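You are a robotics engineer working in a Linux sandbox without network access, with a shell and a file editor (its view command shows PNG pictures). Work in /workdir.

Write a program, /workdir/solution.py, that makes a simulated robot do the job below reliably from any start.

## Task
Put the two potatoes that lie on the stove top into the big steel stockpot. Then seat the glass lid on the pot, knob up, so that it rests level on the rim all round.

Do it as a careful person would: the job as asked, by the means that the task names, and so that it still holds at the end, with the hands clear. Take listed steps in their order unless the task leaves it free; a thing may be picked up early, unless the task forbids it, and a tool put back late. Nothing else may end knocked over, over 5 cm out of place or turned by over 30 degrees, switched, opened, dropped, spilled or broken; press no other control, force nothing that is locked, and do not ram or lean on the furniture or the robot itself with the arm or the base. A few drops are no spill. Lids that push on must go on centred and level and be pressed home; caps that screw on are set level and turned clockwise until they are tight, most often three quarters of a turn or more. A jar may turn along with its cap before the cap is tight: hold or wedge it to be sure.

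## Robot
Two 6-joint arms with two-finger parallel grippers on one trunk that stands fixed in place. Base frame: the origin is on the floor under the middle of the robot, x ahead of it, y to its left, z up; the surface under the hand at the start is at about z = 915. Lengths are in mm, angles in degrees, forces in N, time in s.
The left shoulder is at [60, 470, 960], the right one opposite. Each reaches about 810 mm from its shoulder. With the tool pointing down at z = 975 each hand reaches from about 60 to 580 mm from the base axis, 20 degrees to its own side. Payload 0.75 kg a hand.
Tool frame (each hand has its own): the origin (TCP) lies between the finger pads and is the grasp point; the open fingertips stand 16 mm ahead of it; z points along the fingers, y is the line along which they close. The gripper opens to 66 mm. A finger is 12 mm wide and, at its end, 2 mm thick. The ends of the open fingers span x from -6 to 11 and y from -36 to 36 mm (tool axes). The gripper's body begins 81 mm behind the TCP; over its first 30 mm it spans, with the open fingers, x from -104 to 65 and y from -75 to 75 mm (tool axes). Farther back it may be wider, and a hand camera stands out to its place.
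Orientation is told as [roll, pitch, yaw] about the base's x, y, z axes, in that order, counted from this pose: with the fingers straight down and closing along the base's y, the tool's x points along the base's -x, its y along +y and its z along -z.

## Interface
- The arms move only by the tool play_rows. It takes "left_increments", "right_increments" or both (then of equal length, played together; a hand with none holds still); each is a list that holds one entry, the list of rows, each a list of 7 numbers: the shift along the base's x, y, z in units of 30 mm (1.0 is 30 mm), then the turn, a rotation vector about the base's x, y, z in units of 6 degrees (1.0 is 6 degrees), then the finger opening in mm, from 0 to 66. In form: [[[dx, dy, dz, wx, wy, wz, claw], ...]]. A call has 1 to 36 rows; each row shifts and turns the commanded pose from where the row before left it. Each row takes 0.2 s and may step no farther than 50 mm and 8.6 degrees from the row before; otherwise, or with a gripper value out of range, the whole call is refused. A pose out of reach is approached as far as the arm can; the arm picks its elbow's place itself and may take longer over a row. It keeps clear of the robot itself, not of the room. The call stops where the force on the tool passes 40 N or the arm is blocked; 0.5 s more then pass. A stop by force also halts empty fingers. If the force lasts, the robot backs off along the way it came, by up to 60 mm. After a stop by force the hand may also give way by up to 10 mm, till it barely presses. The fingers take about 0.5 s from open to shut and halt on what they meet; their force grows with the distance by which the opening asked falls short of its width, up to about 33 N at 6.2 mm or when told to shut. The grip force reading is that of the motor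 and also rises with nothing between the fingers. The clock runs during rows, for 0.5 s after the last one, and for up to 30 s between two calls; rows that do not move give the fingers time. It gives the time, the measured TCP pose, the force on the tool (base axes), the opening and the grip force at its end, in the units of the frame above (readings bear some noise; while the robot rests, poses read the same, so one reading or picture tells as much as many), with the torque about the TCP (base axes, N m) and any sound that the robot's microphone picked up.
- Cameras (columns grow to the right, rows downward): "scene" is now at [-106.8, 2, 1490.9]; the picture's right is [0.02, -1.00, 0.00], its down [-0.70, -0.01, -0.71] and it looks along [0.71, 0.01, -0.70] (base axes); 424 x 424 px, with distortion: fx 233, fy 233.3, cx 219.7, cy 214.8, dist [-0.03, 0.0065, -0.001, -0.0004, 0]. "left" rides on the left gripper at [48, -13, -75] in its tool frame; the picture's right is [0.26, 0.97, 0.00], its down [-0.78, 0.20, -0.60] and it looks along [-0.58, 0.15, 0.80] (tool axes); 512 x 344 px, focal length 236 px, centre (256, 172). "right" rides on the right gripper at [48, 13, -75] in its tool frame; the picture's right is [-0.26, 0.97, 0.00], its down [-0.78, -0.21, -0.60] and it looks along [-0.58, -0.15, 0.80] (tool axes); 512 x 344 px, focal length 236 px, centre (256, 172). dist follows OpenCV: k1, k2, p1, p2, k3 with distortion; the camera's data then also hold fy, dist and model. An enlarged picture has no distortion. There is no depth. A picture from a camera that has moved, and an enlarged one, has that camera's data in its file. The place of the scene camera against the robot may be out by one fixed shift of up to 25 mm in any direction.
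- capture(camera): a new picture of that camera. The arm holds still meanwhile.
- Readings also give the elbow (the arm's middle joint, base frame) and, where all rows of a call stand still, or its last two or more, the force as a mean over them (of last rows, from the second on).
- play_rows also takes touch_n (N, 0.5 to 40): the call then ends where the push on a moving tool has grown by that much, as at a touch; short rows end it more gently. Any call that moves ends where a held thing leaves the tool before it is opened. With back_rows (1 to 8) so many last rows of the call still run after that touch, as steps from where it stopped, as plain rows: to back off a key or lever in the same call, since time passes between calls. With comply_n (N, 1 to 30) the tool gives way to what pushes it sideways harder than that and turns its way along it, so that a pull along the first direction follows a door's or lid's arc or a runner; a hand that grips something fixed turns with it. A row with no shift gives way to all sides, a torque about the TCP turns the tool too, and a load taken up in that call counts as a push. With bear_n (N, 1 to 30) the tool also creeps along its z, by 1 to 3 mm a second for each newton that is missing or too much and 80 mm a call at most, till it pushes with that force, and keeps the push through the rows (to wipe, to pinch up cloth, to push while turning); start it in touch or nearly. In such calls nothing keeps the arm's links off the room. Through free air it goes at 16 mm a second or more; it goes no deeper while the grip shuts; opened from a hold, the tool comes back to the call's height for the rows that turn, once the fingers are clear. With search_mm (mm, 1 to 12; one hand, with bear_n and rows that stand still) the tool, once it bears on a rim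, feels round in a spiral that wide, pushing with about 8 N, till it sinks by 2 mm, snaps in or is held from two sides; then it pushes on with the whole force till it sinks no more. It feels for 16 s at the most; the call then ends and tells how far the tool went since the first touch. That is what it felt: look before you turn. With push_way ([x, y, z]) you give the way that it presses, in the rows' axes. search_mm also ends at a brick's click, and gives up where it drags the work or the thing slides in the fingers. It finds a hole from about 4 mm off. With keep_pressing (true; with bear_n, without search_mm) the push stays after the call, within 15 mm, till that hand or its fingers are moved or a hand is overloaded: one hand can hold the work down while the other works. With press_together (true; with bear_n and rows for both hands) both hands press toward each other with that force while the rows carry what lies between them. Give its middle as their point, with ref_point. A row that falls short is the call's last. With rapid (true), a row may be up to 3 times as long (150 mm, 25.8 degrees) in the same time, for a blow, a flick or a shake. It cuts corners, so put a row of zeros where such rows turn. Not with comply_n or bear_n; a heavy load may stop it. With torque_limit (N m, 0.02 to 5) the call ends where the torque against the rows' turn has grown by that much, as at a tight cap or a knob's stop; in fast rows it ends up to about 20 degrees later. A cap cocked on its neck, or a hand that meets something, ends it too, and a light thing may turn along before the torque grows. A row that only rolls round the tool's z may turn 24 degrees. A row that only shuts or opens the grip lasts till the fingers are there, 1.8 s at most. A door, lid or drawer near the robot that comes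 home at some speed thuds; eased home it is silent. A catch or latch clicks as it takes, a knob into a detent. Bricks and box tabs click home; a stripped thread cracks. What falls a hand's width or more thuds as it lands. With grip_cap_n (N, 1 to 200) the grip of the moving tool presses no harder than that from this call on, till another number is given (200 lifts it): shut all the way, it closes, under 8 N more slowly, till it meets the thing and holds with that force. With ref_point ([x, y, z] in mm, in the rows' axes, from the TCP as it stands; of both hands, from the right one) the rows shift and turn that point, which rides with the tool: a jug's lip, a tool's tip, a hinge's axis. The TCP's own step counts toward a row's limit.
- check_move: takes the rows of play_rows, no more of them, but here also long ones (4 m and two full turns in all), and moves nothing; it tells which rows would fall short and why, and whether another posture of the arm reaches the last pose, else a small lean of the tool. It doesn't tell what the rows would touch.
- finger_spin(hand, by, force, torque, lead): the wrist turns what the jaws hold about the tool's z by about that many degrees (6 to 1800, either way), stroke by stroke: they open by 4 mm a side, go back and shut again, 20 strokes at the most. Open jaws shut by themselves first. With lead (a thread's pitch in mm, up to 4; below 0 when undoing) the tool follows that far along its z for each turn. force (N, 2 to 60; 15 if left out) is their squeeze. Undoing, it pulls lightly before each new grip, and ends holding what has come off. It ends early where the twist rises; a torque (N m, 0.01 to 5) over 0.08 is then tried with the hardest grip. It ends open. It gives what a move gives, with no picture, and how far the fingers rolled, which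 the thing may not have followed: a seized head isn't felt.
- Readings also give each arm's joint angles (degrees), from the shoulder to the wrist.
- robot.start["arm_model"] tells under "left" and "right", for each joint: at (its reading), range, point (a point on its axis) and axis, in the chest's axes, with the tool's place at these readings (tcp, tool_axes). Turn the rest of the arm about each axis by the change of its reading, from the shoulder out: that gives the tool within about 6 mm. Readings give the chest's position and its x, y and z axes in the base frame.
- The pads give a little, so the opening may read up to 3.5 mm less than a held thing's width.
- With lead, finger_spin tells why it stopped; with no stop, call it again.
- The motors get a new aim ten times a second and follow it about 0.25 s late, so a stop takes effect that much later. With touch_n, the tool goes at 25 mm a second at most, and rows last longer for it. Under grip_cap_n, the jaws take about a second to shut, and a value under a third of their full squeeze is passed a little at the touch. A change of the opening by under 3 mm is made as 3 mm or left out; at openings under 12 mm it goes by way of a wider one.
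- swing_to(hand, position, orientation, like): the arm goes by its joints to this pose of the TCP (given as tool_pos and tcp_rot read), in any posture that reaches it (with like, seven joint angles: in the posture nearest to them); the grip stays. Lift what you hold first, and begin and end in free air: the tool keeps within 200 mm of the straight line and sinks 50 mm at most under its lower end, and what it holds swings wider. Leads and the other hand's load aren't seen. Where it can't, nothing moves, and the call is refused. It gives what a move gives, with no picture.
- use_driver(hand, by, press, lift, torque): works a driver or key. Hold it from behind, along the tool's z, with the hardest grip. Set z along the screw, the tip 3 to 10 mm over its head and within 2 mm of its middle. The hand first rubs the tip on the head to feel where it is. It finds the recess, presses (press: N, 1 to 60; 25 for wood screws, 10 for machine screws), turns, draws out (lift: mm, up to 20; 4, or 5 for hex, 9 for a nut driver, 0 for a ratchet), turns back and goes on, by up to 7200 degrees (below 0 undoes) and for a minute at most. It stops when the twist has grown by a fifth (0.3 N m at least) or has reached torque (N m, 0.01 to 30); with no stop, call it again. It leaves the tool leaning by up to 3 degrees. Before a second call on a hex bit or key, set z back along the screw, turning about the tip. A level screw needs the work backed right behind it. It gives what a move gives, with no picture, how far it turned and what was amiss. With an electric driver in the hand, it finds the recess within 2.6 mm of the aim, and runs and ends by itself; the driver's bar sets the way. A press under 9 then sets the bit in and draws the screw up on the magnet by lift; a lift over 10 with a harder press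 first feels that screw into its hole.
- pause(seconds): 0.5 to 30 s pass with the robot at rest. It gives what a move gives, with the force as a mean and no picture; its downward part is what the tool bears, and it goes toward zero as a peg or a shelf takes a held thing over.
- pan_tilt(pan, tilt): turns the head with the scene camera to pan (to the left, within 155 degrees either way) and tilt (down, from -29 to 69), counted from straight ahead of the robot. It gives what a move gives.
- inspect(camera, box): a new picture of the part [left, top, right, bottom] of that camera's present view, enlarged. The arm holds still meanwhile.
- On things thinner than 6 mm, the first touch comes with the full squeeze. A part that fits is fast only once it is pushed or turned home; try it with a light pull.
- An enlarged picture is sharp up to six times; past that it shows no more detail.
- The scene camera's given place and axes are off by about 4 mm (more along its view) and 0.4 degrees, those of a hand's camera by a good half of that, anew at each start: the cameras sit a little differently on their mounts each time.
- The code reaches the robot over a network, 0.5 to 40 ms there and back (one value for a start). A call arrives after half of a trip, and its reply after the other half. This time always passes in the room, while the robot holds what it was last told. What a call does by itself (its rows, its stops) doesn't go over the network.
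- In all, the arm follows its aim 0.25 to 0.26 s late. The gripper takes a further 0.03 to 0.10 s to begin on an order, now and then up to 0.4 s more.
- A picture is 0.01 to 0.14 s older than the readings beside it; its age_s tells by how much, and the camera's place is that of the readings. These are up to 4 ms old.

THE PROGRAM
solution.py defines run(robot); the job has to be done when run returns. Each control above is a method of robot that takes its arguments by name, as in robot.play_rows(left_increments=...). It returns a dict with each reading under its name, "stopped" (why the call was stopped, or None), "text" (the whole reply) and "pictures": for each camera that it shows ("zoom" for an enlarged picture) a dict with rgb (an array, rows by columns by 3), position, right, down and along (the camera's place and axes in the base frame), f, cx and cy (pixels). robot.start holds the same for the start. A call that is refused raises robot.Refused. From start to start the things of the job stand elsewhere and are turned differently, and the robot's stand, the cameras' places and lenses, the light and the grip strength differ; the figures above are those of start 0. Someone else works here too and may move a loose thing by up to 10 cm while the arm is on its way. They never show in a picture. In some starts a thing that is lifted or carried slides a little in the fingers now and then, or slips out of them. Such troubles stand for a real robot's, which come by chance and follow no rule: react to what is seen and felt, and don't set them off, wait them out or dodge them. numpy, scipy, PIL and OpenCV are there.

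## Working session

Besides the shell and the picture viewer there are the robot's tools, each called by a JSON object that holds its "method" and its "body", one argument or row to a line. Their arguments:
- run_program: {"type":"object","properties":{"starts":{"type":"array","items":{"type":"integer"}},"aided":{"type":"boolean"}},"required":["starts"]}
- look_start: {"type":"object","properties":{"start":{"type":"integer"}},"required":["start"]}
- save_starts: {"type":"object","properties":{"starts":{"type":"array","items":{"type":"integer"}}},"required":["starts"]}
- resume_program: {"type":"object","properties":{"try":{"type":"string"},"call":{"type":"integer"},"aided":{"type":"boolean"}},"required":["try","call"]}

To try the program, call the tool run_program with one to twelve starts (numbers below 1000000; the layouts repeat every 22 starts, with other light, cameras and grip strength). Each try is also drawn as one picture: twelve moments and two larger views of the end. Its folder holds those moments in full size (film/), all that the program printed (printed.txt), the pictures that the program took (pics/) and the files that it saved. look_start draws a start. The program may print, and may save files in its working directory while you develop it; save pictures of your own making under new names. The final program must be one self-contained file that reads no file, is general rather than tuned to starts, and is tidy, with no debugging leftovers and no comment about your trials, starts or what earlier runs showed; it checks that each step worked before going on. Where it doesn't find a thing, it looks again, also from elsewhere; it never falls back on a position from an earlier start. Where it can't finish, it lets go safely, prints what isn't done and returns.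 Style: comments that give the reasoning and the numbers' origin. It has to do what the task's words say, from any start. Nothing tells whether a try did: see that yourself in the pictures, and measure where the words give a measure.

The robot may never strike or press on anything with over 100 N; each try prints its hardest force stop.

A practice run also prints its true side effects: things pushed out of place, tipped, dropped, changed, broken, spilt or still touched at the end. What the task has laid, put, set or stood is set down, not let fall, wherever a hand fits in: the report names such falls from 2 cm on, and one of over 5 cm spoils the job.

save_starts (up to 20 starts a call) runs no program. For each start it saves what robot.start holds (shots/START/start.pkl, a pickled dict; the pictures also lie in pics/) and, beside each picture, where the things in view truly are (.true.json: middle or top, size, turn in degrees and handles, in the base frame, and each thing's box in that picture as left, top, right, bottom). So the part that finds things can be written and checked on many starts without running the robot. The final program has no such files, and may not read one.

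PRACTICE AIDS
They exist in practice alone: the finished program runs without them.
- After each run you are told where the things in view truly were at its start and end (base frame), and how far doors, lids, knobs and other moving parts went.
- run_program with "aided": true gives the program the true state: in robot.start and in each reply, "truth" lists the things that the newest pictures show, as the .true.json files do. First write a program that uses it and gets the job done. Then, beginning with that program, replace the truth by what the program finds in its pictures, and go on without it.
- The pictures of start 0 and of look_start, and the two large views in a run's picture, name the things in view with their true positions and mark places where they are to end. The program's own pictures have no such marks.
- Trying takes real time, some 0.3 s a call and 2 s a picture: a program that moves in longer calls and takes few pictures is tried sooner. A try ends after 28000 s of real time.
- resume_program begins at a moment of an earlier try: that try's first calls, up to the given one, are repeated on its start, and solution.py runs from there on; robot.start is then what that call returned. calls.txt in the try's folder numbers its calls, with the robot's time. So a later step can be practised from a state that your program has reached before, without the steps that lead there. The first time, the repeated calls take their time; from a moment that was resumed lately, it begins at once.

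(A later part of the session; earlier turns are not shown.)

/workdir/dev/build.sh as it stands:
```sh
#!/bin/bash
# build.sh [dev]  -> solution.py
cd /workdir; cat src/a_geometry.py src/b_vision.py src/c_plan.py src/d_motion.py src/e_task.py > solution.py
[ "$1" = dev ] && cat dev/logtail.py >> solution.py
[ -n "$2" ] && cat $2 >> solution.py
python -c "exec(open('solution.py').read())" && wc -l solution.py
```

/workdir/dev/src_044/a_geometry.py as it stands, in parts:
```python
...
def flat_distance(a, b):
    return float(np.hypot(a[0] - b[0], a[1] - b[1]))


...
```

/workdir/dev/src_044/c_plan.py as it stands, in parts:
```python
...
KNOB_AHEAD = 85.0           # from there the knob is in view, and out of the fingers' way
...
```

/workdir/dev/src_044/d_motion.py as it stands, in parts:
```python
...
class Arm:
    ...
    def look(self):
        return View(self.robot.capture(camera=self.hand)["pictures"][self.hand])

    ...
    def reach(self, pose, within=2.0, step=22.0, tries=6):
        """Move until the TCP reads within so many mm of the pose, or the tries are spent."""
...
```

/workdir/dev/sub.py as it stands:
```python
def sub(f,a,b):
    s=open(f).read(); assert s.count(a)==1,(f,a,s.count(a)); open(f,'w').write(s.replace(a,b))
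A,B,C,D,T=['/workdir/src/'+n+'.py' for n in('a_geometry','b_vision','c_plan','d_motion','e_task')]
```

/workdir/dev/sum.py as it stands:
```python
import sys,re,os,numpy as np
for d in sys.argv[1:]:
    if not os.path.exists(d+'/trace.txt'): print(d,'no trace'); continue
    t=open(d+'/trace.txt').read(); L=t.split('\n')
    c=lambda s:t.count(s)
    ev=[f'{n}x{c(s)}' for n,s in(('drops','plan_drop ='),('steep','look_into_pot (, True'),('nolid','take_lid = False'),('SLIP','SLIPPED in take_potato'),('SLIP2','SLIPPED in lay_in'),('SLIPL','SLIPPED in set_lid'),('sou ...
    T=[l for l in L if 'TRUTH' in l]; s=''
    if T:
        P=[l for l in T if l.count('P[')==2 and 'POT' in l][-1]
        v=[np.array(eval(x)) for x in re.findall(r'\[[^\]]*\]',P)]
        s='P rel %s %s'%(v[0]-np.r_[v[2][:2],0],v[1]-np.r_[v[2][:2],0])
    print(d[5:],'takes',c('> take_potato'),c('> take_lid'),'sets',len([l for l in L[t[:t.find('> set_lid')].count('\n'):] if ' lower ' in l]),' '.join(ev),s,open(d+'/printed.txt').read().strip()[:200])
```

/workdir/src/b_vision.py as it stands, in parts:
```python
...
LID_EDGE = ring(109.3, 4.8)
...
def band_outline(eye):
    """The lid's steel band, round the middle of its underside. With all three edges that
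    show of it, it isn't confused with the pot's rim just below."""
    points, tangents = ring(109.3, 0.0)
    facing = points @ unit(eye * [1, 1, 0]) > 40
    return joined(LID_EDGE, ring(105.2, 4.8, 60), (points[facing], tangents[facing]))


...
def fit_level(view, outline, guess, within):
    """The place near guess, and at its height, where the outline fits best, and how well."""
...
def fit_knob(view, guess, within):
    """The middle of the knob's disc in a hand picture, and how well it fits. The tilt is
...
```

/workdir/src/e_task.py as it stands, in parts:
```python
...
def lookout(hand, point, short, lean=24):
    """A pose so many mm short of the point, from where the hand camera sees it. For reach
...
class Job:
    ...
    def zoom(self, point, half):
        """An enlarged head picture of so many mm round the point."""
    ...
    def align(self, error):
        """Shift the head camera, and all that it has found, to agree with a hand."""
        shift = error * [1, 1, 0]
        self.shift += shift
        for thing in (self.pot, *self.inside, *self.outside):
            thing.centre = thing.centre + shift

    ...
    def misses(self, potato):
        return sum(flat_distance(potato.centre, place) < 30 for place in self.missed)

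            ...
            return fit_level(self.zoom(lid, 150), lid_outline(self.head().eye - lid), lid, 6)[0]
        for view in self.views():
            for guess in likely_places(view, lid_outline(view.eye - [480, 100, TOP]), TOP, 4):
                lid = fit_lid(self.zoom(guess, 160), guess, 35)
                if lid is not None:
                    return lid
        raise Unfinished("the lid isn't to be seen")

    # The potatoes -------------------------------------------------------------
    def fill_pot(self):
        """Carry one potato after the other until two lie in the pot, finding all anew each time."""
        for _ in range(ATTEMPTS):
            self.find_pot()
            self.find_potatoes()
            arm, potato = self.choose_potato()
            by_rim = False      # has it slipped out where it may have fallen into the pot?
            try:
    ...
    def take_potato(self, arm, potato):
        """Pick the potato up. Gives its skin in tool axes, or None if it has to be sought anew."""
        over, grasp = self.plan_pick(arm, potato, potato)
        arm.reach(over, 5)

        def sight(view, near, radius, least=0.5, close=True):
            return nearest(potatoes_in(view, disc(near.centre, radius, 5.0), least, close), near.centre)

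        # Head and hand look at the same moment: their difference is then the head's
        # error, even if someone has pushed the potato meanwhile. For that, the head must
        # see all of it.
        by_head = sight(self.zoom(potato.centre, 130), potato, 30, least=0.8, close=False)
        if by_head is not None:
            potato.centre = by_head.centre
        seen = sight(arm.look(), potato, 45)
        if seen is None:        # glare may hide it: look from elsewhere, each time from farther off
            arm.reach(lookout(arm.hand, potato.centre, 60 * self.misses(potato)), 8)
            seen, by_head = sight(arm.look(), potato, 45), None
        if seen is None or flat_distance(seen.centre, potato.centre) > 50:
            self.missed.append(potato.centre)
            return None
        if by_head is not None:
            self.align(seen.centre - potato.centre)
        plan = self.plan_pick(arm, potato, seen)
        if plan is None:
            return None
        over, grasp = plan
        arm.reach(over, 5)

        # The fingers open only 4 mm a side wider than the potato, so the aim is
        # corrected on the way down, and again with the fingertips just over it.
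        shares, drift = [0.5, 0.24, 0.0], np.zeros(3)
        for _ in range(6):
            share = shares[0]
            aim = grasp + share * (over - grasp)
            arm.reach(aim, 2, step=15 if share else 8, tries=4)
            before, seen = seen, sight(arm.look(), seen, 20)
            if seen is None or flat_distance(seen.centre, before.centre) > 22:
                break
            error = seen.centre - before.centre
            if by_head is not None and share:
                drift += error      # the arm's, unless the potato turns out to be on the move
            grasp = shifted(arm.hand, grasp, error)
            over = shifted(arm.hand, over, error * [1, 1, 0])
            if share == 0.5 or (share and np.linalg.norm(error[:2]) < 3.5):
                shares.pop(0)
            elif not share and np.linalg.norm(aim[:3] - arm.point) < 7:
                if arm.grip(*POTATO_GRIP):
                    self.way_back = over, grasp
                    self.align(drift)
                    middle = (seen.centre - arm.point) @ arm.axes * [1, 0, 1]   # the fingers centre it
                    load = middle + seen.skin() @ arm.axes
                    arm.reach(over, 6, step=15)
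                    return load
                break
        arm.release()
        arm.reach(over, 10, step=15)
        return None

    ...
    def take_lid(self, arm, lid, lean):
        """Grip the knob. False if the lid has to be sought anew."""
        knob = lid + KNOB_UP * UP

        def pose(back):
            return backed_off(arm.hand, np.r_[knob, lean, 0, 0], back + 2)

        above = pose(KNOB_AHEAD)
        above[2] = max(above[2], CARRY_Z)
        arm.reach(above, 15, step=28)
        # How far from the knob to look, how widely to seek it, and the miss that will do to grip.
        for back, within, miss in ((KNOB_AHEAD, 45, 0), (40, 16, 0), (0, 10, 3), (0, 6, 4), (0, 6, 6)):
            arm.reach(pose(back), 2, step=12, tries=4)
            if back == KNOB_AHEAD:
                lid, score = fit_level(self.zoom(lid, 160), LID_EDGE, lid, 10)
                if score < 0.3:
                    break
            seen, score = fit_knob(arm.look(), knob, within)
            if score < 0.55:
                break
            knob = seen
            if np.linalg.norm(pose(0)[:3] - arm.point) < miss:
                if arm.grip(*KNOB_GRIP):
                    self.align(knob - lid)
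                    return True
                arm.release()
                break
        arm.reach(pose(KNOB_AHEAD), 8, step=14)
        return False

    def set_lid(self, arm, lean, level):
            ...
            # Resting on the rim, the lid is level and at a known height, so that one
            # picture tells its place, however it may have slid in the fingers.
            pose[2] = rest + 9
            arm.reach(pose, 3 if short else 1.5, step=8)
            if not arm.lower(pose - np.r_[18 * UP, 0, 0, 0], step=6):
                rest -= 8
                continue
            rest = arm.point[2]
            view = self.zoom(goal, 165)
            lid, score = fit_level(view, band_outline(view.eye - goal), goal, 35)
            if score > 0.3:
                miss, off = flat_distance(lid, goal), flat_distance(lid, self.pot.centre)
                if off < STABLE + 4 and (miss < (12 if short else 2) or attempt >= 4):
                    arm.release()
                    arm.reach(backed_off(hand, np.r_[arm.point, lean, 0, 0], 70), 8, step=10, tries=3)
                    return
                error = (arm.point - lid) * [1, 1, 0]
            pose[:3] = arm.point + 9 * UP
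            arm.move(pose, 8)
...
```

{"method": "run_program", "body": {
  "starts": [7101,7102,7103,7104,7105,7106,7107,7108,7109,7110,7111,7112],
  "aided": true
}}

```text
start 7101: the program ran to its end; ended at 124 s after 110 calls; force stops 0; side effects: none; picture: runs/046_start7101/film.png
truly, at the start (base frame, mm): potato middle [427.0, -257.0, 936.0], turned -118.0 degrees; stockpot middle [391.0, -10.0, 978.0], turned 176.0 degrees; potato middle [311.0, -265.0, 939.0], turned -102.0 degrees; stockpot lid middle [454.0, 243.0, 940.0], turned 3.0 degrees; oven mitt middle [480.0, -465.0, 943.0]; utensil unit top drawer middle [500.0, 579.0, 805.0], slid to 0.0 (shut 0.0, open 400.0)
truly, at the end (base frame, mm): stockpot middle [392.0, -10.0, 978.0], turned 176.0 degrees; stockpot lid middle [391.0, -8.0, 1065.0], turned -21.0 degrees; oven mitt middle [480.0, -465.0, 943.0]
truly, parts that move: utensil unit top drawer slides from 0 (shut) to 400 (open) mm: 0 at the start, 0 to 0 on the way, 0 at the end; oven door turns from 0 (shut) to 88 (open) degrees: -0 at the start, -0 to -0 on the way, -0 at the end; back right burner knob turns from 0 (shut) to 270 (open) degrees: 0 at the start, 0 to 0 on the way, 0 at the end; front right burner knob turns from 0 (shut) to 270 (open) degrees: 0 at the start, 0 to 0 on the way, 0 at the end; oven knob turns from 0 (shut) to 300 (open) degrees: 0 at the start, 0 to 0 on the way, 0 at the end; back left burner knob turns from 0 (shut) to 270 (open) degrees: 0 at the start, 0 to 0 on the way, 0 at the end; front left burner knob turns from 0 (shut) to 270 (open) degrees: 0 at the start, 0 to 0 on the way, 0 at the end; microwave door turns from 0 (shut) to 88 (open) degrees: 0 at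 the start, 0 to 0 on the way, 0 at the end

start 7102: the program ran to its end; ended at 191 s after 181 calls; force stops 0; side effects: none; picture: runs/046_start7102/film.png
truly, at the start (base frame, mm): potato middle [581.0, -278.0, 936.0], turned -2.0 degrees; stockpot middle [438.0, -46.0, 978.0], turned 7.0 degrees; potato middle [399.0, -325.0, 939.0], turned -94.0 degrees; stockpot lid middle [479.0, 223.0, 940.0], turned -78.0 degrees; oven mitt middle [480.0, -515.0, 943.0]; vent fan button middle [537.0, -365.0, 1432.0], slid to -0.0 (shut 0.0, open 3.0); cooktop light button middle [537.0, -303.0, 1432.0], slid to -0.0 (shut 0.0, open 3.0); utensil unit top drawer middle [500.0, 529.0, 805.0], slid to 0.0 (shut 0.0, open 400.0); microwave stop button middle [537.0, -365.0, 1497.0], slid to -0.0 (shut 0.0, open 3.0); microwave start button middle [537.0, -303.0, 1497.0], slid to -0.0 (shut 0.0, open 3.0)
truly, at the end (base frame, mm): stockpot middle [438.0, -46.0, 978.0], turned 7.0 degrees; stockpot lid middle [437.0, -47.0, 1065.0], turned -100.0 degrees; oven mitt middle [480.0, -515.0, 943.0]; vent fan button middle [537.0, -365.0, 1432.0], slid to -0.0 (shut 0.0, open 3.0); cooktop light button middle [537.0, -303.0, 1432.0], slid to -0.0 (shut 0.0, open 3.0); microwave stop button middle [537.0, -365.0, 1497.0], slid to -0.0 (shut 0.0, open 3.0); microwave start button middle [537.0, -303.0, 1497.0], slid to -0.0 (shut 0.0, open 3.0); utensil unit top drawer middle [500.0, 529.0, 805.0], slid to 0.0 (shut 0.0, open 400.0)
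truly, parts that move: vent fan button slides from 0 (shut) to 3 (open) mm: -0 at the start, -0 to -0 on the way, -0 at the end; cooktop light button slides from 0 (shut) to 3 (open) mm: -0 at the start, -0 to -0 on the way, -0 at the end; utensil unit top drawer slides from 0 (shut) to 400 (open) mm: 0 at the start, 0 to 0 on the way, 0 at the end; microwave stop button slides from 0 (shut) to 3 (open) mm: -0 at the start, -0 to -0 on the way, -0 at the end; microwave start button slides from 0 (shut) to 3 (open) mm: -0 at the start, -0 to -0 on the way, -0 at the end; front right burner knob turns from 0 (shut) to 270 (open) degrees: 0 at the start, 0 to 0 on the way, 0 at the end; back right burner knob turns from 0 (shut) to 270 (open) degrees: 0 at the start, 0 to 0 on the way, 0 at the end; oven knob turns from 0 (shut) to 300 (open) degrees: 0 at the start, 0 to 0 on the way, 0 at the end

start 7103: the program ran to its end; ended at 165 s after 148 calls; force stops 0; side effects: none; picture: runs/046_start7103/film.png
truly, at the start (base frame, mm): potato middle [498.0, -355.0, 936.0], turned 1.0 degrees; stockpot middle [450.0, -63.0, 978.0], turned 90.0 degrees; potato middle [340.0, -328.0, 939.0], turned -61.0 degrees; stockpot lid middle [430.0, 177.0, 940.0], turned 0.0 degrees; cooktop light button middle [537.0, -353.0, 1432.0], slid to -0.0 (shut 0.0, open 3.0); vent fan button middle [537.0, -415.0, 1432.0], slid to -0.0 (shut 0.0, open 3.0); microwave start button middle [537.0, -353.0, 1497.0], slid to -0.0 (shut 0.0, open 3.0); microwave stop button middle [537.0, -415.0, 1497.0], slid to -0.0 (shut 0.0, open 3.0); utensil unit top drawer middle [500.0, 479.0, 805.0], slid to 0.0 (shut 0.0, open 400.0); microwave timer dial middle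 [530.0, -384.0, 1577.0], turned to 0.0 degrees (shut 0.0, open 240.0); oven mitt middle [480.0, -565.0, 943.0]; sandwich bags box middle [680.0, 640.0, 985.0], turned -70.0 degrees
truly, at the end (base frame, mm): stockpot middle [450.0, -62.0, 978.0], turned 90.0 degrees; stockpot lid middle [449.0, -61.0, 1065.0], turned -17.0 degrees; oven mitt middle [480.0, -565.0, 943.0]; vent fan button middle [537.0, -415.0, 1432.0], slid to -0.0 (shut 0.0, open 3.0); cooktop light button middle [537.0, -353.0, 1432.0], slid to -0.0 (shut 0.0, open 3.0); microwave stop button middle [537.0, -415.0, 1497.0], slid to -0.0 (shut 0.0, open 3.0); microwave start button middle [537.0, -353.0, 1497.0], slid to -0.0 (shut 0.0, open 3.0); utensil unit top drawer middle [500.0, 479.0, 805.0], slid to 0.0 (shut 0.0, open 400.0)
truly, parts that move: cooktop light button slides from 0 (shut) to 3 (open) mm: -0 at the start, -0 to -0 on the way, -0 at the end; vent fan button slides from 0 (shut) to 3 (open) mm: -0 at the start, -0 to -0 on the way, -0 at the end; microwave start button slides from 0 (shut) to 3 (open) mm: -0 at the start, -0 to -0 on the way, -0 at the end; microwave stop button slides from 0 (shut) to 3 (open) mm: -0 at the start, -0 to -0 on the way, -0 at the end; utensil unit top drawer slides from 0 (shut) to 400 (open) mm: 0 at the start, 0 to 0 on the way, 0 at the end; microwave timer dial turns from 0 (shut) to 240 (open) degrees: 0 at the start, 0 to 0 on the way, 0 at the end; oven door turns from 0 (shut) to 88 (open) degrees: -0 at the start, -0 to -0 on the way, -0 at the end; oven knob turns from 0 (shut) to 300 (open) degrees: 0 at the start, 0 to 0 on the way, 0 at the end

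start 7104: the program ran to its end; ended at 156 s after 145 calls; force stops 0; side effects: none; picture: runs/046_start7104/film.png
truly, at the start (base frame, mm): potato middle [547.0, -339.0, 936.0], turned 149.0 degrees; stockpot middle [367.0, -80.0, 978.0], turned 90.0 degrees; potato middle [345.0, -346.0, 939.0], turned 3.0 degrees; stockpot lid middle [393.0, 219.0, 940.0], turned 164.0 degrees; cooktop light button middle [537.0, -303.0, 1432.0], slid to -0.0 (shut 0.0, open 3.0); vent fan button middle [537.0, -365.0, 1432.0], slid to -0.0 (shut 0.0, open 3.0); microwave start button middle [537.0, -303.0, 1497.0], slid to -0.0 (shut 0.0, open 3.0); microwave stop button middle [537.0, -365.0, 1497.0], slid to -0.0 (shut 0.0, open 3.0); utensil unit top drawer middle [500.0, 529.0, 805.0], slid to 0.0 (shut 0.0, open 400.0); oven mitt middle [480.0, -515.0, 943.0]
truly, at the end (base frame, mm): stockpot middle [367.0, -80.0, 978.0], turned 90.0 degrees; stockpot lid middle [367.0, -79.0, 1065.0], turned 142.0 degrees; oven mitt middle [480.0, -515.0, 943.0]; vent fan button middle [537.0, -365.0, 1432.0], slid to -0.0 (shut 0.0, open 3.0); cooktop light button middle [537.0, -303.0, 1432.0], slid to -0.0 (shut 0.0, open 3.0); microwave stop button middle [537.0, -365.0, 1497.0], slid to -0.0 (shut 0.0, open 3.0); microwave start button middle [537.0, -303.0, 1497.0], slid to -0.0 (shut 0.0, open 3.0); utensil unit top drawer middle [500.0, 529.0, 805.0], slid to 0.0 (shut 0.0, open 400.0)
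truly, parts that move: cooktop light button slides from 0 (shut) to 3 (open) mm: -0 at the start, -0 to -0 on the way, -0 at the end; vent fan button slides from 0 (shut) to 3 (open) mm: -0 at the start, -0 to -0 on the way, -0 at the end; microwave start button slides from 0 (shut) to 3 (open) mm: -0 at the start, -0 to -0 on the way, -0 at the end; microwave stop button slides from 0 (shut) to 3 (open) mm: -0 at the start, -0 to -0 on the way, -0 at the end; utensil unit top drawer slides from 0 (shut) to 400 (open) mm: 0 at the start, 0 to 0 on the way, 0 at the end; oven knob turns from 0 (shut) to 300 (open) degrees: 0 at the start, 0 to 0 on the way, 0 at the end; back right burner knob turns from 0 (shut) to 270 (open) degrees: 0 at the start, 0 to 0 on the way, 0 at the end; oven door turns from 0 (shut) to 88 (open) degrees: -0 at the start, -0 to -0 on the way, -0 at the end

start 7105: the program ran to its end; ended at 317 s after 273 calls; force stops 0; side effects: none; picture: runs/046_start7105/film.png
truly, at the start (base frame, mm): potato middle [573.0, -104.0, 936.0], turned 85.0 degrees; stockpot middle [416.0, -30.0, 978.0], turned 90.0 degrees; potato middle [464.0, -266.0, 939.0], turned 132.0 degrees; stockpot lid middle [397.0, 242.0, 940.0], turned -178.0 degrees; oven mitt middle [530.0, -465.0, 943.0]; vent fan button middle [587.0, -315.0, 1432.0], slid to -0.0 (shut 0.0, open 3.0); utensil unit top drawer middle [550.0, 579.0, 805.0], slid to 0.0 (shut 0.0, open 400.0)
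truly, at the end (base frame, mm): potato middle [418.0, 9.0, 940.0], turned 115.0 degrees; stockpot middle [416.0, -30.0, 978.0], turned 90.0 degrees; potato middle [477.0, -35.0, 945.0], turned -153.0 degrees; stockpot lid middle [470.0, 243.0, 940.0], turned -177.0 degrees; oven mitt middle [530.0, -465.0, 943.0]; vent fan button middle [587.0, -315.0, 1432.0], slid to -0.0 (shut 0.0, open 3.0)
truly, parts that move: vent fan button slides from 0 (shut) to 3 (open) mm: -0 at the start, -0 to -0 on the way, -0 at the end; utensil unit top drawer slides from 0 (shut) to 400 (open) mm: 0 at the start, 0 to 0 on the way, 0 at the end; cooktop light button slides from 0 (shut) to 3 (open) mm: -0 at the start, -0 to -0 on the way, -0 at the end; front right burner knob turns from 0 (shut) to 270 (open) degrees: 0 at the start, 0 to 0 on the way, 0 at the end; microwave stop button slides from 0 (shut) to 3 (open) mm: -0 at the start, -0 to -0 on the way, -0 at the end; microwave start button slides from 0 (shut) to 3 (open) mm: -0 at the start, -0 to -0 on the way, -0 at the end; back right burner knob turns from 0 (shut) to 270 (open) degrees: 0 at the start, 0 to 0 on the way, 0 at the end; oven knob turns from 0 (shut) to 300 (open) degrees: 0 at the start, 0 to 0 on the way, 0 at the end
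Not done: seat the lid (the lid won't stay in the middle of the rim).

start 7106: the program ran to its end; ended at 128 s after 112 calls; force stops 0; side effects: none; picture: runs/046_start7106/film.png
truly, at the start (base frame, mm): potato middle [519.0, -300.0, 936.0], turned 57.0 degrees; stockpot middle [441.0, -47.0, 978.0], turned 4.0 degrees; potato middle [379.0, -229.0, 939.0], turned -151.0 degrees; stockpot lid middle [482.0, 217.0, 940.0], turned 108.0 degrees; oven mitt middle [480.0, -515.0, 943.0]; vent fan button middle [537.0, -365.0, 1432.0], slid to -0.0 (shut 0.0, open 3.0); cooktop light button middle [537.0, -303.0, 1432.0], slid to -0.0 (shut 0.0, open 3.0); utensil unit top drawer middle [500.0, 529.0, 805.0], slid to 0.0 (shut 0.0, open 400.0); microwave stop button middle [537.0, -365.0, 1497.0], slid to -0.0 (shut 0.0, open 3.0); microwave start button middle [537.0, -303.0, 1497.0], slid to -0.0 (shut 0.0, open 3.0)
truly, at the end (base frame, mm): stockpot middle [441.0, -47.0, 978.0], turned 4.0 degrees; stockpot lid middle [441.0, -47.0, 1065.0], turned 85.0 degrees; oven mitt middle [480.0, -515.0, 943.0]; vent fan button middle [537.0, -365.0, 1432.0], slid to -0.0 (shut 0.0, open 3.0); cooktop light button middle [537.0, -303.0, 1432.0], slid to -0.0 (shut 0.0, open 3.0); microwave stop button middle [537.0, -365.0, 1497.0], slid to -0.0 (shut 0.0, open 3.0); microwave start button middle [537.0, -303.0, 1497.0], slid to -0.0 (shut 0.0, open 3.0)
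truly, parts that move: vent fan button slides from 0 (shut) to 3 (open) mm: -0 at the start, -0 to -0 on the way, -0 at the end; cooktop light button slides from 0 (shut) to 3 (open) mm: -0 at the start, -0 to -0 on the way, -0 at the end; utensil unit top drawer slides from 0 (shut) to 400 (open) mm: 0 at the start, 0 to 0 on the way, 0 at the end; microwave stop button slides from 0 (shut) to 3 (open) mm: -0 at the start, -0 to -0 on the way, -0 at the end; microwave start button slides from 0 (shut) to 3 (open) mm: -0 at the start, -0 to -0 on the way, -0 at the end; oven door turns from 0 (shut) to 88 (open) degrees: -0 at the start, -0 to -0 on the way, -0 at the end; oven knob turns from 0 (shut) to 300 (open) degrees: 0 at the start, 0 to 0 on the way, 0 at the end; back right burner knob turns from 0 (shut) to 270 (open) degrees: 0 at the start, 0 to 0 on the way, 0 at the end

start 7107: the program ran to its end; ended at 170 s after 155 calls; force stops 2, the hardest at 40 N; side effects: none; picture: runs/046_start7107/film.png
truly, at the start (base frame, mm): potato middle [590.0, -261.0, 936.0], turned -98.0 degrees; stockpot middle [593.0, -43.0, 978.0], turned -1.0 degrees; potato middle [377.0, -157.0, 939.0], turned -151.0 degrees; stockpot lid middle [458.0, 262.0, 940.0], turned 153.0 degrees; oven mitt middle [530.0, -465.0, 943.0]; vent fan button middle [587.0, -315.0, 1432.0], slid to -0.0 (shut 0.0, open 3.0); utensil unit top drawer middle [550.0, 579.0, 805.0], slid to 0.0 (shut 0.0, open 400.0)
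truly, at the end (base frame, mm): stockpot middle [593.0, -43.0, 978.0], turned -1.0 degrees; stockpot lid middle [596.0, -42.0, 1065.0], turned 130.0 degrees; oven mitt middle [530.0, -465.0, 943.0]; vent fan button middle [587.0, -315.0, 1432.0], slid to -0.0 (shut 0.0, open 3.0)
truly, parts that move: vent fan button slides from 0 (shut) to 3 (open) mm: -0 at the start, -0 to -0 on the way, -0 at the end; utensil unit top drawer slides from 0 (shut) to 400 (open) mm: 0 at the start, 0 to 0 on the way, 0 at the end; cooktop light button slides from 0 (shut) to 3 (open) mm: -0 at the start, -0 to -0 on the way, -0 at the end; oven door turns from 0 (shut) to 88 (open) degrees: -0 at the start, -0 to -0 on the way, -0 at the end; oven knob turns from 0 (shut) to 300 (open) degrees: 0 at the start, 0 to 0 on the way, 0 at the end; back right burner knob turns from 0 (shut) to 270 (open) degrees: 0 at the start, 0 to 0 on the way, 0 at the end; front right burner knob turns from 0 (shut) to 270 (open) degrees: 0 at the start, 0 to 0 on the way, 0 at the end; back left burner knob turns from 0 (shut) to 270 (open) degrees: 0 at the start, 0 to 0 on the way, 0 at the end

start 7108: the program ran to its end; ended at 162 s after 157 calls; force stops 0; side effects: none; picture: runs/046_start7108/film.png
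truly, at the start (base frame, mm): potato middle [542.0, -282.0, 936.0], turned 178.0 degrees; stockpot middle [461.0, -81.0, 978.0], turned 173.0 degrees; potato middle [337.0, -306.0, 939.0], turned 9.0 degrees; stockpot lid middle [518.0, 221.0, 940.0], turned -66.0 degrees; cooktop light button middle [537.0, -303.0, 1432.0], slid to -0.0 (shut 0.0, open 3.0); vent fan button middle [537.0, -365.0, 1432.0], slid to -0.0 (shut 0.0, open 3.0); microwave start button middle [537.0, -303.0, 1497.0], slid to -0.0 (shut 0.0, open 3.0); microwave stop button middle [537.0, -365.0, 1497.0], slid to -0.0 (shut 0.0, open 3.0); utensil unit top drawer middle [500.0, 529.0, 805.0], slid to 0.0 (shut 0.0, open 400.0); microwave timer dial middle [530.0, -334.0, 1577.0], turned to 0.0 degrees (shut 0.0, open 240.0)
truly, at the end (base frame, mm): stockpot middle [461.0, -81.0, 978.0], turned 173.0 degrees; stockpot lid middle [460.0, -80.0, 1065.0], turned -95.0 degrees; oven mitt middle [480.0, -515.0, 943.0]; vent fan button middle [537.0, -365.0, 1432.0], slid to -0.0 (shut 0.0, open 3.0); cooktop light button middle [537.0, -303.0, 1432.0], slid to -0.0 (shut 0.0, open 3.0); microwave stop button middle [537.0, -365.0, 1497.0], slid to -0.0 (shut 0.0, open 3.0); microwave start button middle [537.0, -303.0, 1497.0], slid to -0.0 (shut 0.0, open 3.0)
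truly, parts that move: cooktop light button slides from 0 (shut) to 3 (open) mm: -0 at the start, -0 to -0 on the way, -0 at the end; vent fan button slides from 0 (shut) to 3 (open) mm: -0 at the start, -0 to -0 on the way, -0 at the end; microwave start button slides from 0 (shut) to 3 (open) mm: -0 at the start, -0 to -0 on the way, -0 at the end; microwave stop button slides from 0 (shut) to 3 (open) mm: -0 at the start, -0 to -0 on the way, -0 at the end; utensil unit top drawer slides from 0 (shut) to 400 (open) mm: 0 at the start, 0 to 0 on the way, 0 at the end; microwave timer dial turns from 0 (shut) to 240 (open) degrees: 0 at the start, 0 to 0 on the way, 0 at the end; oven door turns from 0 (shut) to 88 (open) degrees: -0 at the start, -0 to -0 on the way, -0 at the end; oven knob turns from 0 (shut) to 300 (open) degrees: 0 at the start, 0 to 0 on the way, 0 at the end

start 7109: the program ran to its end; ended at 185 s after 181 calls; force stops 0; side effects: none; picture: runs/046_start7109/film.png
truly, at the start (base frame, mm): potato middle [412.0, -304.0, 936.0], turned -103.0 degrees; stockpot middle [594.0, -50.0, 978.0], turned 176.0 degrees; potato middle [305.0, -229.0, 939.0], turned -120.0 degrees; stockpot lid middle [524.0, 208.0, 940.0], turned -172.0 degrees; oven mitt middle [480.0, -515.0, 943.0]; vent fan button middle [537.0, -365.0, 1432.0], slid to -0.0 (shut 0.0, open 3.0); cooktop light button middle [537.0, -303.0, 1432.0], slid to -0.0 (shut 0.0, open 3.0); utensil unit top drawer middle [500.0, 529.0, 805.0], slid to 0.0 (shut 0.0, open 400.0); microwave stop button middle [537.0, -365.0, 1497.0], slid to -0.0 (shut 0.0, open 3.0); microwave start button middle [537.0, -303.0, 1497.0], slid to -0.0 (shut 0.0, open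 3.0)
truly, at the end (base frame, mm): stockpot middle [594.0, -50.0, 978.0], turned 176.0 degrees; stockpot lid middle [592.0, -51.0, 1065.0], turned 170.0 degrees; oven mitt middle [480.0, -515.0, 943.0]; vent fan button middle [537.0, -365.0, 1432.0], slid to -0.0 (shut 0.0, open 3.0); cooktop light button middle [537.0, -303.0, 1432.0], slid to -0.0 (shut 0.0, open 3.0); microwave stop button middle [537.0, -365.0, 1497.0], slid to -0.0 (shut 0.0, open 3.0); microwave start button middle [537.0, -303.0, 1497.0], slid to -0.0 (shut 0.0, open 3.0); utensil unit top drawer middle [500.0, 529.0, 805.0], slid to 0.0 (shut 0.0, open 400.0)
truly, parts that move: vent fan button slides from 0 (shut) to 3 (open) mm: -0 at the start, -0 to -0 on the way, -0 at the end; cooktop light button slides from 0 (shut) to 3 (open) mm: -0 at the start, -0 to -0 on the way, -0 at the end; utensil unit top drawer slides from 0 (shut) to 400 (open) mm: 0 at the start, 0 to 0 on the way, 0 at the end; microwave stop button slides from 0 (shut) to 3 (open) mm: -0 at the start, -0 to -0 on the way, -0 at the end; microwave start button slides from 0 (shut) to 3 (open) mm: -0 at the start, -0 to -0 on the way, -0 at the end; oven door turns from 0 (shut) to 88 (open) degrees: -0 at the start, -0 to -0 on the way, -0 at the end; oven knob turns from 0 (shut) to 300 (open) degrees: 0 at the start, 0 to 0 on the way, 0 at the end; back right burner knob turns from 0 (shut) to 270 (open) degrees: 0 at the start, 0 to 0 on the way, 0 at the end

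start 7110: the program ran to its end; ended at 149 s after 134 calls; force stops 0; side effects: none; picture: runs/046_start7110/film.png
truly, at the start (base frame, mm): potato middle [538.0, -393.0, 936.0], turned -122.0 degrees; stockpot middle [371.0, -130.0, 978.0], turned 90.0 degrees; potato middle [336.0, -381.0, 939.0], turned 81.0 degrees; stockpot lid middle [422.0, 167.0, 940.0], turned -166.0 degrees; cooktop light button middle [537.0, -353.0, 1432.0], slid to -0.0 (shut 0.0, open 3.0); vent fan button middle [537.0, -415.0, 1432.0], slid to -0.0 (shut 0.0, open 3.0); utensil unit top drawer middle [500.0, 479.0, 805.0], slid to 0.0 (shut 0.0, open 400.0); oven mitt middle [480.0, -565.0, 943.0]
truly, at the end (base frame, mm): stockpot middle [373.0, -129.0, 978.0], turned 89.0 degrees; stockpot lid middle [375.0, -129.0, 1065.0], turned 167.0 degrees; oven mitt middle [480.0, -565.0, 943.0]; vent fan button middle [537.0, -415.0, 1432.0], slid to -0.0 (shut 0.0, open 3.0); cooktop light button middle [537.0, -353.0, 1432.0], slid to -0.0 (shut 0.0, open 3.0); utensil unit top drawer middle [500.0, 479.0, 805.0], slid to 0.0 (shut 0.0, open 400.0)
truly, parts that move: cooktop light button slides from 0 (shut) to 3 (open) mm: -0 at the start, -0 to -0 on the way, -0 at the end; vent fan button slides from 0 (shut) to 3 (open) mm: -0 at the start, -0 to -0 on the way, -0 at the end; utensil unit top drawer slides from 0 (shut) to 400 (open) mm: 0 at the start, 0 to 0 on the way, 0 at the end; oven door turns from 0 (shut) to 88 (open) degrees: -0 at the start, -0 to -0 on the way, -0 at the end; front right burner knob turns from 0 (shut) to 270 (open) degrees: 0 at the start, 0 to 0 on the way, 0 at the end; back right burner knob turns from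 0 (shut) to 270 (open) degrees: 0 at the start, 0 to 0 on the way, 0 at the end; oven knob turns from 0 (shut) to 300 (open) degrees: 0 at the start, 0 to 0 on the way, 0 at the end; front left burner knob turns from 0 (shut) to 270 (open) degrees: 0 at the start, 0 to 0 on the way, 0 at the end

start 7111: the program ran to its end; ended at 174 s after 165 calls; force stops 7, the hardest at 40 N; side effects: none; picture: runs/046_start7111/film.png
truly, at the start (base frame, mm): potato middle [485.0, -324.0, 936.0], turned -88.0 degrees; stockpot middle [491.0, -122.0, 978.0], turned 1.0 degrees; potato middle [331.0, -353.0, 939.0], turned 116.0 degrees; stockpot lid middle [400.0, 210.0, 940.0], turned 76.0 degrees; cooktop light button middle [537.0, -303.0, 1432.0], slid to -0.0 (shut 0.0, open 3.0); vent fan button middle [537.0, -365.0, 1432.0], slid to -0.0 (shut 0.0, open 3.0); microwave start button middle [537.0, -303.0, 1497.0], slid to -0.0 (shut 0.0, open 3.0); microwave stop button middle [537.0, -365.0, 1497.0], slid to -0.0 (shut 0.0, open 3.0); utensil unit top drawer middle [500.0, 529.0, 805.0], slid to 0.0 (shut 0.0, open 400.0); microwave timer dial middle [530.0, -334.0, 1577.0], turned to 0.0 degrees (shut 0.0, open 240.0); oven mitt middle [480.0, -515.0, 943.0]
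truly, at the end (base frame, mm): stockpot middle [491.0, -122.0, 978.0], turned 1.0 degrees; stockpot lid middle [491.0, -121.0, 1065.0], turned 53.0 degrees; oven mitt middle [480.0, -515.0, 943.0]; vent fan button middle [537.0, -365.0, 1432.0], slid to -0.0 (shut 0.0, open 3.0); cooktop light button middle [537.0, -303.0, 1432.0], slid to -0.0 (shut 0.0, open 3.0); microwave stop button middle [537.0, -365.0, 1497.0], slid to -0.0 (shut 0.0, open 3.0); microwave start button middle [537.0, -303.0, 1497.0], slid to -0.0 (shut 0.0, open 3.0); utensil unit top drawer middle [500.0, 529.0, 805.0], slid to 0.0 (shut 0.0, open 400.0)
truly, parts that move: cooktop light button slides from 0 (shut) to 3 (open) mm: -0 at the start, -0 to -0 on the way, -0 at the end; vent fan button slides from 0 (shut) to 3 (open) mm: -0 at the start, -0 to -0 on the way, -0 at the end; microwave start button slides from 0 (shut) to 3 (open) mm: -0 at the start, -0 to -0 on the way, -0 at the end; microwave stop button slides from 0 (shut) to 3 (open) mm: -0 at the start, -0 to -0 on the way, -0 at the end; utensil unit top drawer slides from 0 (shut) to 400 (open) mm: 0 at the start, 0 to 0 on the way, 0 at the end; microwave timer dial turns from 0 (shut) to 240 (open) degrees: 0 at the start, 0 to 0 on the way, 0 at the end; oven knob turns from 0 (shut) to 300 (open) degrees: 0 at the start, 0 to 0 on the way, 0 at the end; back right burner knob turns from 0 (shut) to 270 (open) degrees: 0 at the start, 0 to 0 on the way, 0 at the end

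start 7112: the program ran to its end; ended at 195 s after 190 calls; force stops 1, the hardest at 40 N; side effects: none; picture: runs/046_start7112/film.png
truly, at the start (base frame, mm): potato middle [660.0, -302.0, 936.0], turned 47.0 degrees; stockpot middle [569.0, -30.0, 978.0], turned 90.0 degrees; potato middle [485.0, -268.0, 939.0], turned 150.0 degrees; stockpot lid middle [570.0, 266.0, 940.0], turned 104.0 degrees; oven mitt middle [630.0, -465.0, 943.0]
truly, at the end (base frame, mm): stockpot middle [571.0, -30.0, 978.0], turned 90.0 degrees; stockpot lid middle [568.0, -30.0, 1065.0], turned 76.0 degrees; oven mitt middle [630.0, -465.0, 943.0]
truly, parts that move: cooktop light button slides from 0 (shut) to 3 (open) mm: -0 at the start, -0 to -0 on the way, -0 at the end; vent fan button slides from 0 (shut) to 3 (open) mm: -0 at the start, -0 to -0 on the way, -0 at the end; microwave start button slides from 0 (shut) to 3 (open) mm: -0 at the start, -0 to -0 on the way, -0 at the end; microwave stop button slides from 0 (shut) to 3 (open) mm: -0 at the start, -0 to -0 on the way, -0 at the end; oven knob turns from 0 (shut) to 300 (open) degrees: 0 at the start, 0 to 0 on the way, 0 at the end; back right burner knob turns from 0 (shut) to 270 (open) degrees: 0 at the start, 0 to 0 on the way, 0 at the end; back left burner knob turns from 0 (shut) to 270 (open) degrees: 0 at the start, 0 to 0 on the way, 0 at the end; microwave turntable turns from 0 (shut) to 360 (open) degrees: 0 at the start, 0 to 0 on the way, 0 at the end
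```

```bash
cd /workdir; python dev/sum.py runs/046* | cut -c1-150; sed -n '/> find_lid/,$p' runs/046_start7105/trace.txt | grep -v "fit_level = .* 1040\|fit_level = .* 1083\|fit_lid = None\|> find_pot\|fit_pot" | cut -c1-140 | head -48
```

```text
046_start7101 takes 2 1 sets 1 dropsx2 P rel [-16  58 946] [ 54  12 941] 
046_start7102 takes 2 3 sets 3 dropsx2 SLIPLx2 stopx2 P rel [ 58  -5 945] [  8  55 941] 
046_start7103 takes 2 2 sets 2 dropsx2 P rel [ 59   1 944] [  0  57 941] 
046_start7104 takes 2 2 sets 2 dropsx2 nolidx1 P rel [ 58 -12 944] [ -7  41 941] 
046_start7105 takes 2 14 sets 0 dropsx2 nolidx13 SLIPLx1 stopx1 letgox1 P rel [ 61  -5 945] [  2  39 940] Not done: seat the lid (the lid won't stay i
046_start7106 takes 2 1 sets 1 dropsx2 P rel [ 57  -1 945] [  3  58 942] 
046_start7107 takes 2 2 sets 2 dropsx2 stopx2 P rel [ 68  11 944] [ 14  61 941] 
046_start7108 takes 2 2 sets 4 dropsx2 P rel [ 55 -24 944] [ 10  52 941] 
046_start7109 takes 2 2 sets 4 dropsx2 P rel [ 65  12 944] [ 17  64 941] 
046_start7110 takes 2 2 sets 2 dropsx2 P rel [-23  50 944] [ 47 -11 941] 
046_start7111 takes 2 2 sets 3 dropsx2 stopx7 P rel [ 54 -21 944] [ 13  51 941] 
046_start7112 takes 2 2 sets 5 dropsx2 stopx1 P rel [ 21  67 944] [ 67   8 941] 
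  90  108.0 > find_lid ()
  93  108.0  fit_level = ([396.7 247.4 915. ], 0.73)
  93  108.0  fit_level = ([396.7 247.4 958. ], 0.83)
  93  108.0  fit_level = ([396.7 247.2 915. ], 0.86)
  93  108.0  fit_lid = [396.7 247.4 915. ]
  93  108.0 find_lid = [396.7 247.4 915. ]
  95  108.0 plan_lid = (left, 42.00, 0.00)
  95  108.0 > take_lid (, left, [396.7 247.4 915. ], 42.00)
  96  112.8  reach l [ 348.2  279.5 1110.    42.     0.     0. ] -> None off [-1.5  0.8 -0.7] op 66.0
  97  115.0  reach l [ 348.2  279.5 1022.7   42.     0.     0. ] -> None off [0.2 0.6 1.3] op 66.0
  98  115.0      TRUTH P[477, -35, 945] P[418, 9, 940] POT[416, -30, 978] LID[444, 239, 940]
  98  115.0  fit_level = ([411.2 246.1 915. ], 0.78)
  99  115.0      TRUTH P[477, -35, 945] P[418, 9, 940] POT[416, -30, 978] LID[457, 238, 940]
  99  115.0  fit_knob = ([432.8 235.4 953.5], 1.02)
 102  118.8  reach l [409.  250.3 984.7  42.    0.   -0. ] -> None off [-0.1  0.3  0.1] op 66.0
 103  118.8      TRUTH P[477, -35, 945] P[418, 9, 940] POT[416, -30, 978] LID[477, 237, 940]
 103  118.8  fit_knob = ([480.1 230.7 956.6], 1.00)
 104  121.0  reach l [478.9 231.3 958.1  42.   -0.    0. ] -> None off [-1.1 -0.  -1.6] op 66.0
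 105  121.0  fit_knob = ([478.9 233.2 955.8], 0.97)
 106  122.5  grip True 38.0
 106  122.5  align (, [ 67.7 -12.9  40.8])= None
 106  122.5 take_lid = True
 106  122.5 > set_lid (, left, 42.00, 915.00)
 107  123.8  reach l [478.9 231.5 976.8  42.    0.    0. ] -> None off [-1.6  1.4 -1. ] op 35.6
 108  124.6  reach l [478.8 236.5 976.8  42.    0.    0. ] -> None off [-1.7  0.1 -0.9] op 35.3
 109  126.7  [stopped] stopped in row 6 (left hand): the held thing left the tool; the comman
 110  127.5  set_command span 416 [ 478.4  239.  1048.6]
 110  127.5  SLIPPED in reach
 110  127.5  SLIPPED in set_lid
 111  128.8 release = None
 112  130.2 reach l [ 477.7  239.5 1130.    42.3    0.1    0. ] -> None off [-1.1  0.3  3.6] op 65.7
 113  133.9 reach l [ 250.  430. 1170.    0.    0.    0.] -> None off [ 3.4 -0.9 -1.9] op 65.7
 113  133.9 > find_lid ()
 114  133.9      TRUTH P[477, -35, 945] P[418, 9, 940] POT[416, -30, 978] LID[470, 243, 940]
 116  133.9  fit_level = ([537.2 235.3 915. ], 0.66)
 116  133.9  fit_level = ([537.6 235.3 958. ], 0.88)
 116  133.9  fit_level = ([536.2 234.7 915. ], 0.90)
 116  133.9  fit_lid = [537.2 235.3 915. ]
 116  133.9 find_lid = [537.2 235.3 915. ]
 118  133.9 plan_lid = (left, 50.00, 8.00)
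 118  133.9 > take_lid (, left, [537.2 235.3 915. ], 50.00)
 119  138.7  reach l [ 477.4  264.7 1110.    50.     0.     0. ] -> None off [-1.3  2.   0.8] op 65.7
 120  141.0  reach l [ 477.4  264.7 1013.9   50.     0.     0. ] -> None off [-1.2 -0.3  1. ] op 65.7
 121  141.0  fit_level = ([536.2 234.7 915. ], 0.80)
 122  141.0  fit_knob = ([545.4 197.5 977.7], 0.35)
 123  142.0  reach l [ 477.4  264.7 1013.9   50.     0.     0. ] -> None off [-1.4 -0.1 -1.4] op 65.7
 123  142.0 take_lid = False
 124  143.7 reach l [ 476.   264.6 1130.    49.7    0.1    0. ] -> None off [-1.8  2.1  7.7] op 65.7
```

```bash
cd /workdir
python - <<'E'
import glob,re,numpy as np
K={'first':[],'later':[],'drift':[],'lid':[],'total':[]}
for f in sorted(glob.glob('runs/0[124][1-7]*/trace.txt')):
    if '/041' in f or '/022' in f or '/023' in f or '/024' in f: continue
    L=open(f).read().split('\n'); tot=np.zeros(2); first=True
    for i,l in enumerate(L):
        m=re.search(r'align \(, \[([^\]]*)\]',l)
        if not m: continue
        v=np.array([float(x) for x in m.group(1).split()]); tot+=v[:2]
        k='lid' if 'take_lid' in L[i+1] else 'drift' if 'grip' in L[i-1] else 'first' if first else 'later'
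        first=False
        K[k].append((np.linalg.norm(v[:2]),f)); K['total'].append((np.linalg.norm(tot),f))
for k,v in K.items():
    print(k,len(v),np.percentile([a for a,b in v],[50,90,99,100]).round(1),[(round(float(a)),b[5:-10]) for a,b in sorted(v)[-3:]])
# natural moves of things
for f in sorted(glob.glob('runs/0[124][2-7]*/trace.txt')):
    t=open(f).read()
    if 'take_lid = False' in t and '/02' not in f[:8]: print(f[5:-10],end=' ')
E
```

```text
first 98 [16.1 26.7 33.3 33.4] [(33, '021_start4024'), (33, '046_start7108'), (33, '014_start12')]
later 336 [ 3.3  9.  13.7 21.3] [(17, '015_start1006'), (21, '042_start16'), (21, '014_start16')]
drift 80 [ 5.   9.  14.2 15.8] [(11, '046_start7108'), (14, '042_start3'), (16, '021_start4024')]
lid 185 [ 7.  16.  21.5 68.9] [(21, '042_start3'), (22, '016_start2005'), (69, '046_start7105')]
total 699 [16.2 25.7 33.3 54.9] [(37, '013_start3'), (38, '042_start3'), (55, '046_start7105')]
014_start17 014_start18 016_start1010 016_start2019 042_start4009 042_start5017 046_start7104 046_start7105 
```

```bash
cd /workdir; python - <<'E'
exec(open('dev/sub.py').read())
sub(T,'''        # Head and hand look at the same moment: their difference is then the head's
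        # error, even if someone has pushed the potato meanwhile. For that, the head must
        # see all of it.
        by_head = sight(self.zoom(potato.centre, 130), potato, 30, least=0.8, close=False)
        if by_head is not None:
            potato.centre = by_head.centre
        seen = sight(arm.look(), potato, 45)
        if seen is None:        # glare may hide it: look from elsewhere, each time from farther off
            arm.reach(lookout(arm.hand, potato.centre, 60 * self.misses(potato)), 8)
            seen, by_head = sight(arm.look(), potato, 45), None
''','''        def by_head():
            return sight(self.zoom(potato.centre, 130), potato, 30, least=0.8, close=False)

        # Where head and hand differ, that is the head's error, provided that the head sees
        # all of the potato, and at the same place before and after the hand's picture.
        first, view, second = by_head(), arm.look(), by_head()
        steady = first and second and flat_distance(first.centre, second.centre) < 2.5
        if steady:
            potato.centre = second.centre
        seen = sight(view, potato, 45)
        if seen is None:        # glare may hide it: look from elsewhere, each time from farther off
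            arm.reach(lookout(arm.hand, potato.centre, 60 * self.misses(potato)), 8)
            seen, steady = sight(arm.look(), potato, 45), False
''')
sub(T,'''        if by_head is not None:
            self.align(seen.centre - potato.centre)
''','''        if steady:
            self.align(seen.centre - potato.centre)
''')
sub(T,'''        shares, drift = [0.5, 0.24, 0.0], np.zeros(3)
''','''        shares, drift = [0.5, 0.24, 0.0], np.zeros(3)
''')
sub(T,'''            if by_head is not None and share:
                drift += error      # the arm's, unless the potato turns out to be on the move
''','''            if steady and share:
                drift += error
''')
sub(T,'''                    self.align(drift)
''','''                    if np.linalg.norm(drift[:2]) < 16:      # more is a push, not the arm's error
                        self.align(drift)
''')
sub(T,'''            if back == KNOB_AHEAD:
                lid, score = fit_level(self.zoom(lid, 160), LID_EDGE, lid, 10)
                if score < 0.3:
                    break
            seen, score = fit_knob(arm.look(), knob, within)
            if score < 0.55:
                break
''','''            seen, score = fit_knob(arm.look(), knob, within)
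            if score < 0.55 or flat_distance(seen, knob) > within + 10:
                break
''')
sub(T,'''                    self.align(knob - lid)
                    return True
''','''                    # Once held, the lid can't be on the move, so head and hand may be compared.
                    lid, score = self.held_lid(np.r_[knob[:2], lid[2]])
                    if score > 0.3:
                        self.align(knob - lid)
                    return True
''')
sub(T,'''            view = self.zoom(goal, 165)
            lid, score = fit_level(view, band_outline(view.eye - goal), goal, 35)
''','''            lid, score = self.held_lid(goal)
''')
sub(T,'''    # The potatoes ----''','''    def held_lid(self, guess):
        """The middle of the underside of the gripped lid that rests near guess, and how well it fits."""
        view = self.zoom(guess, 165)
        return fit_level(view, band_outline(view.eye - guess), guess, 35)

    # The potatoes ----''')
E
dev/build.sh dev; python -c "print([(s,s%22) for s in (7105,7104,4009,7113,7114,7115,7116,7117)])"
```

```text
1495 solution.py
[(7105, 21), (7104, 20), (4009, 5), (7113, 7), (7114, 8), (7115, 9), (7116, 10), (7117, 11)]
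```

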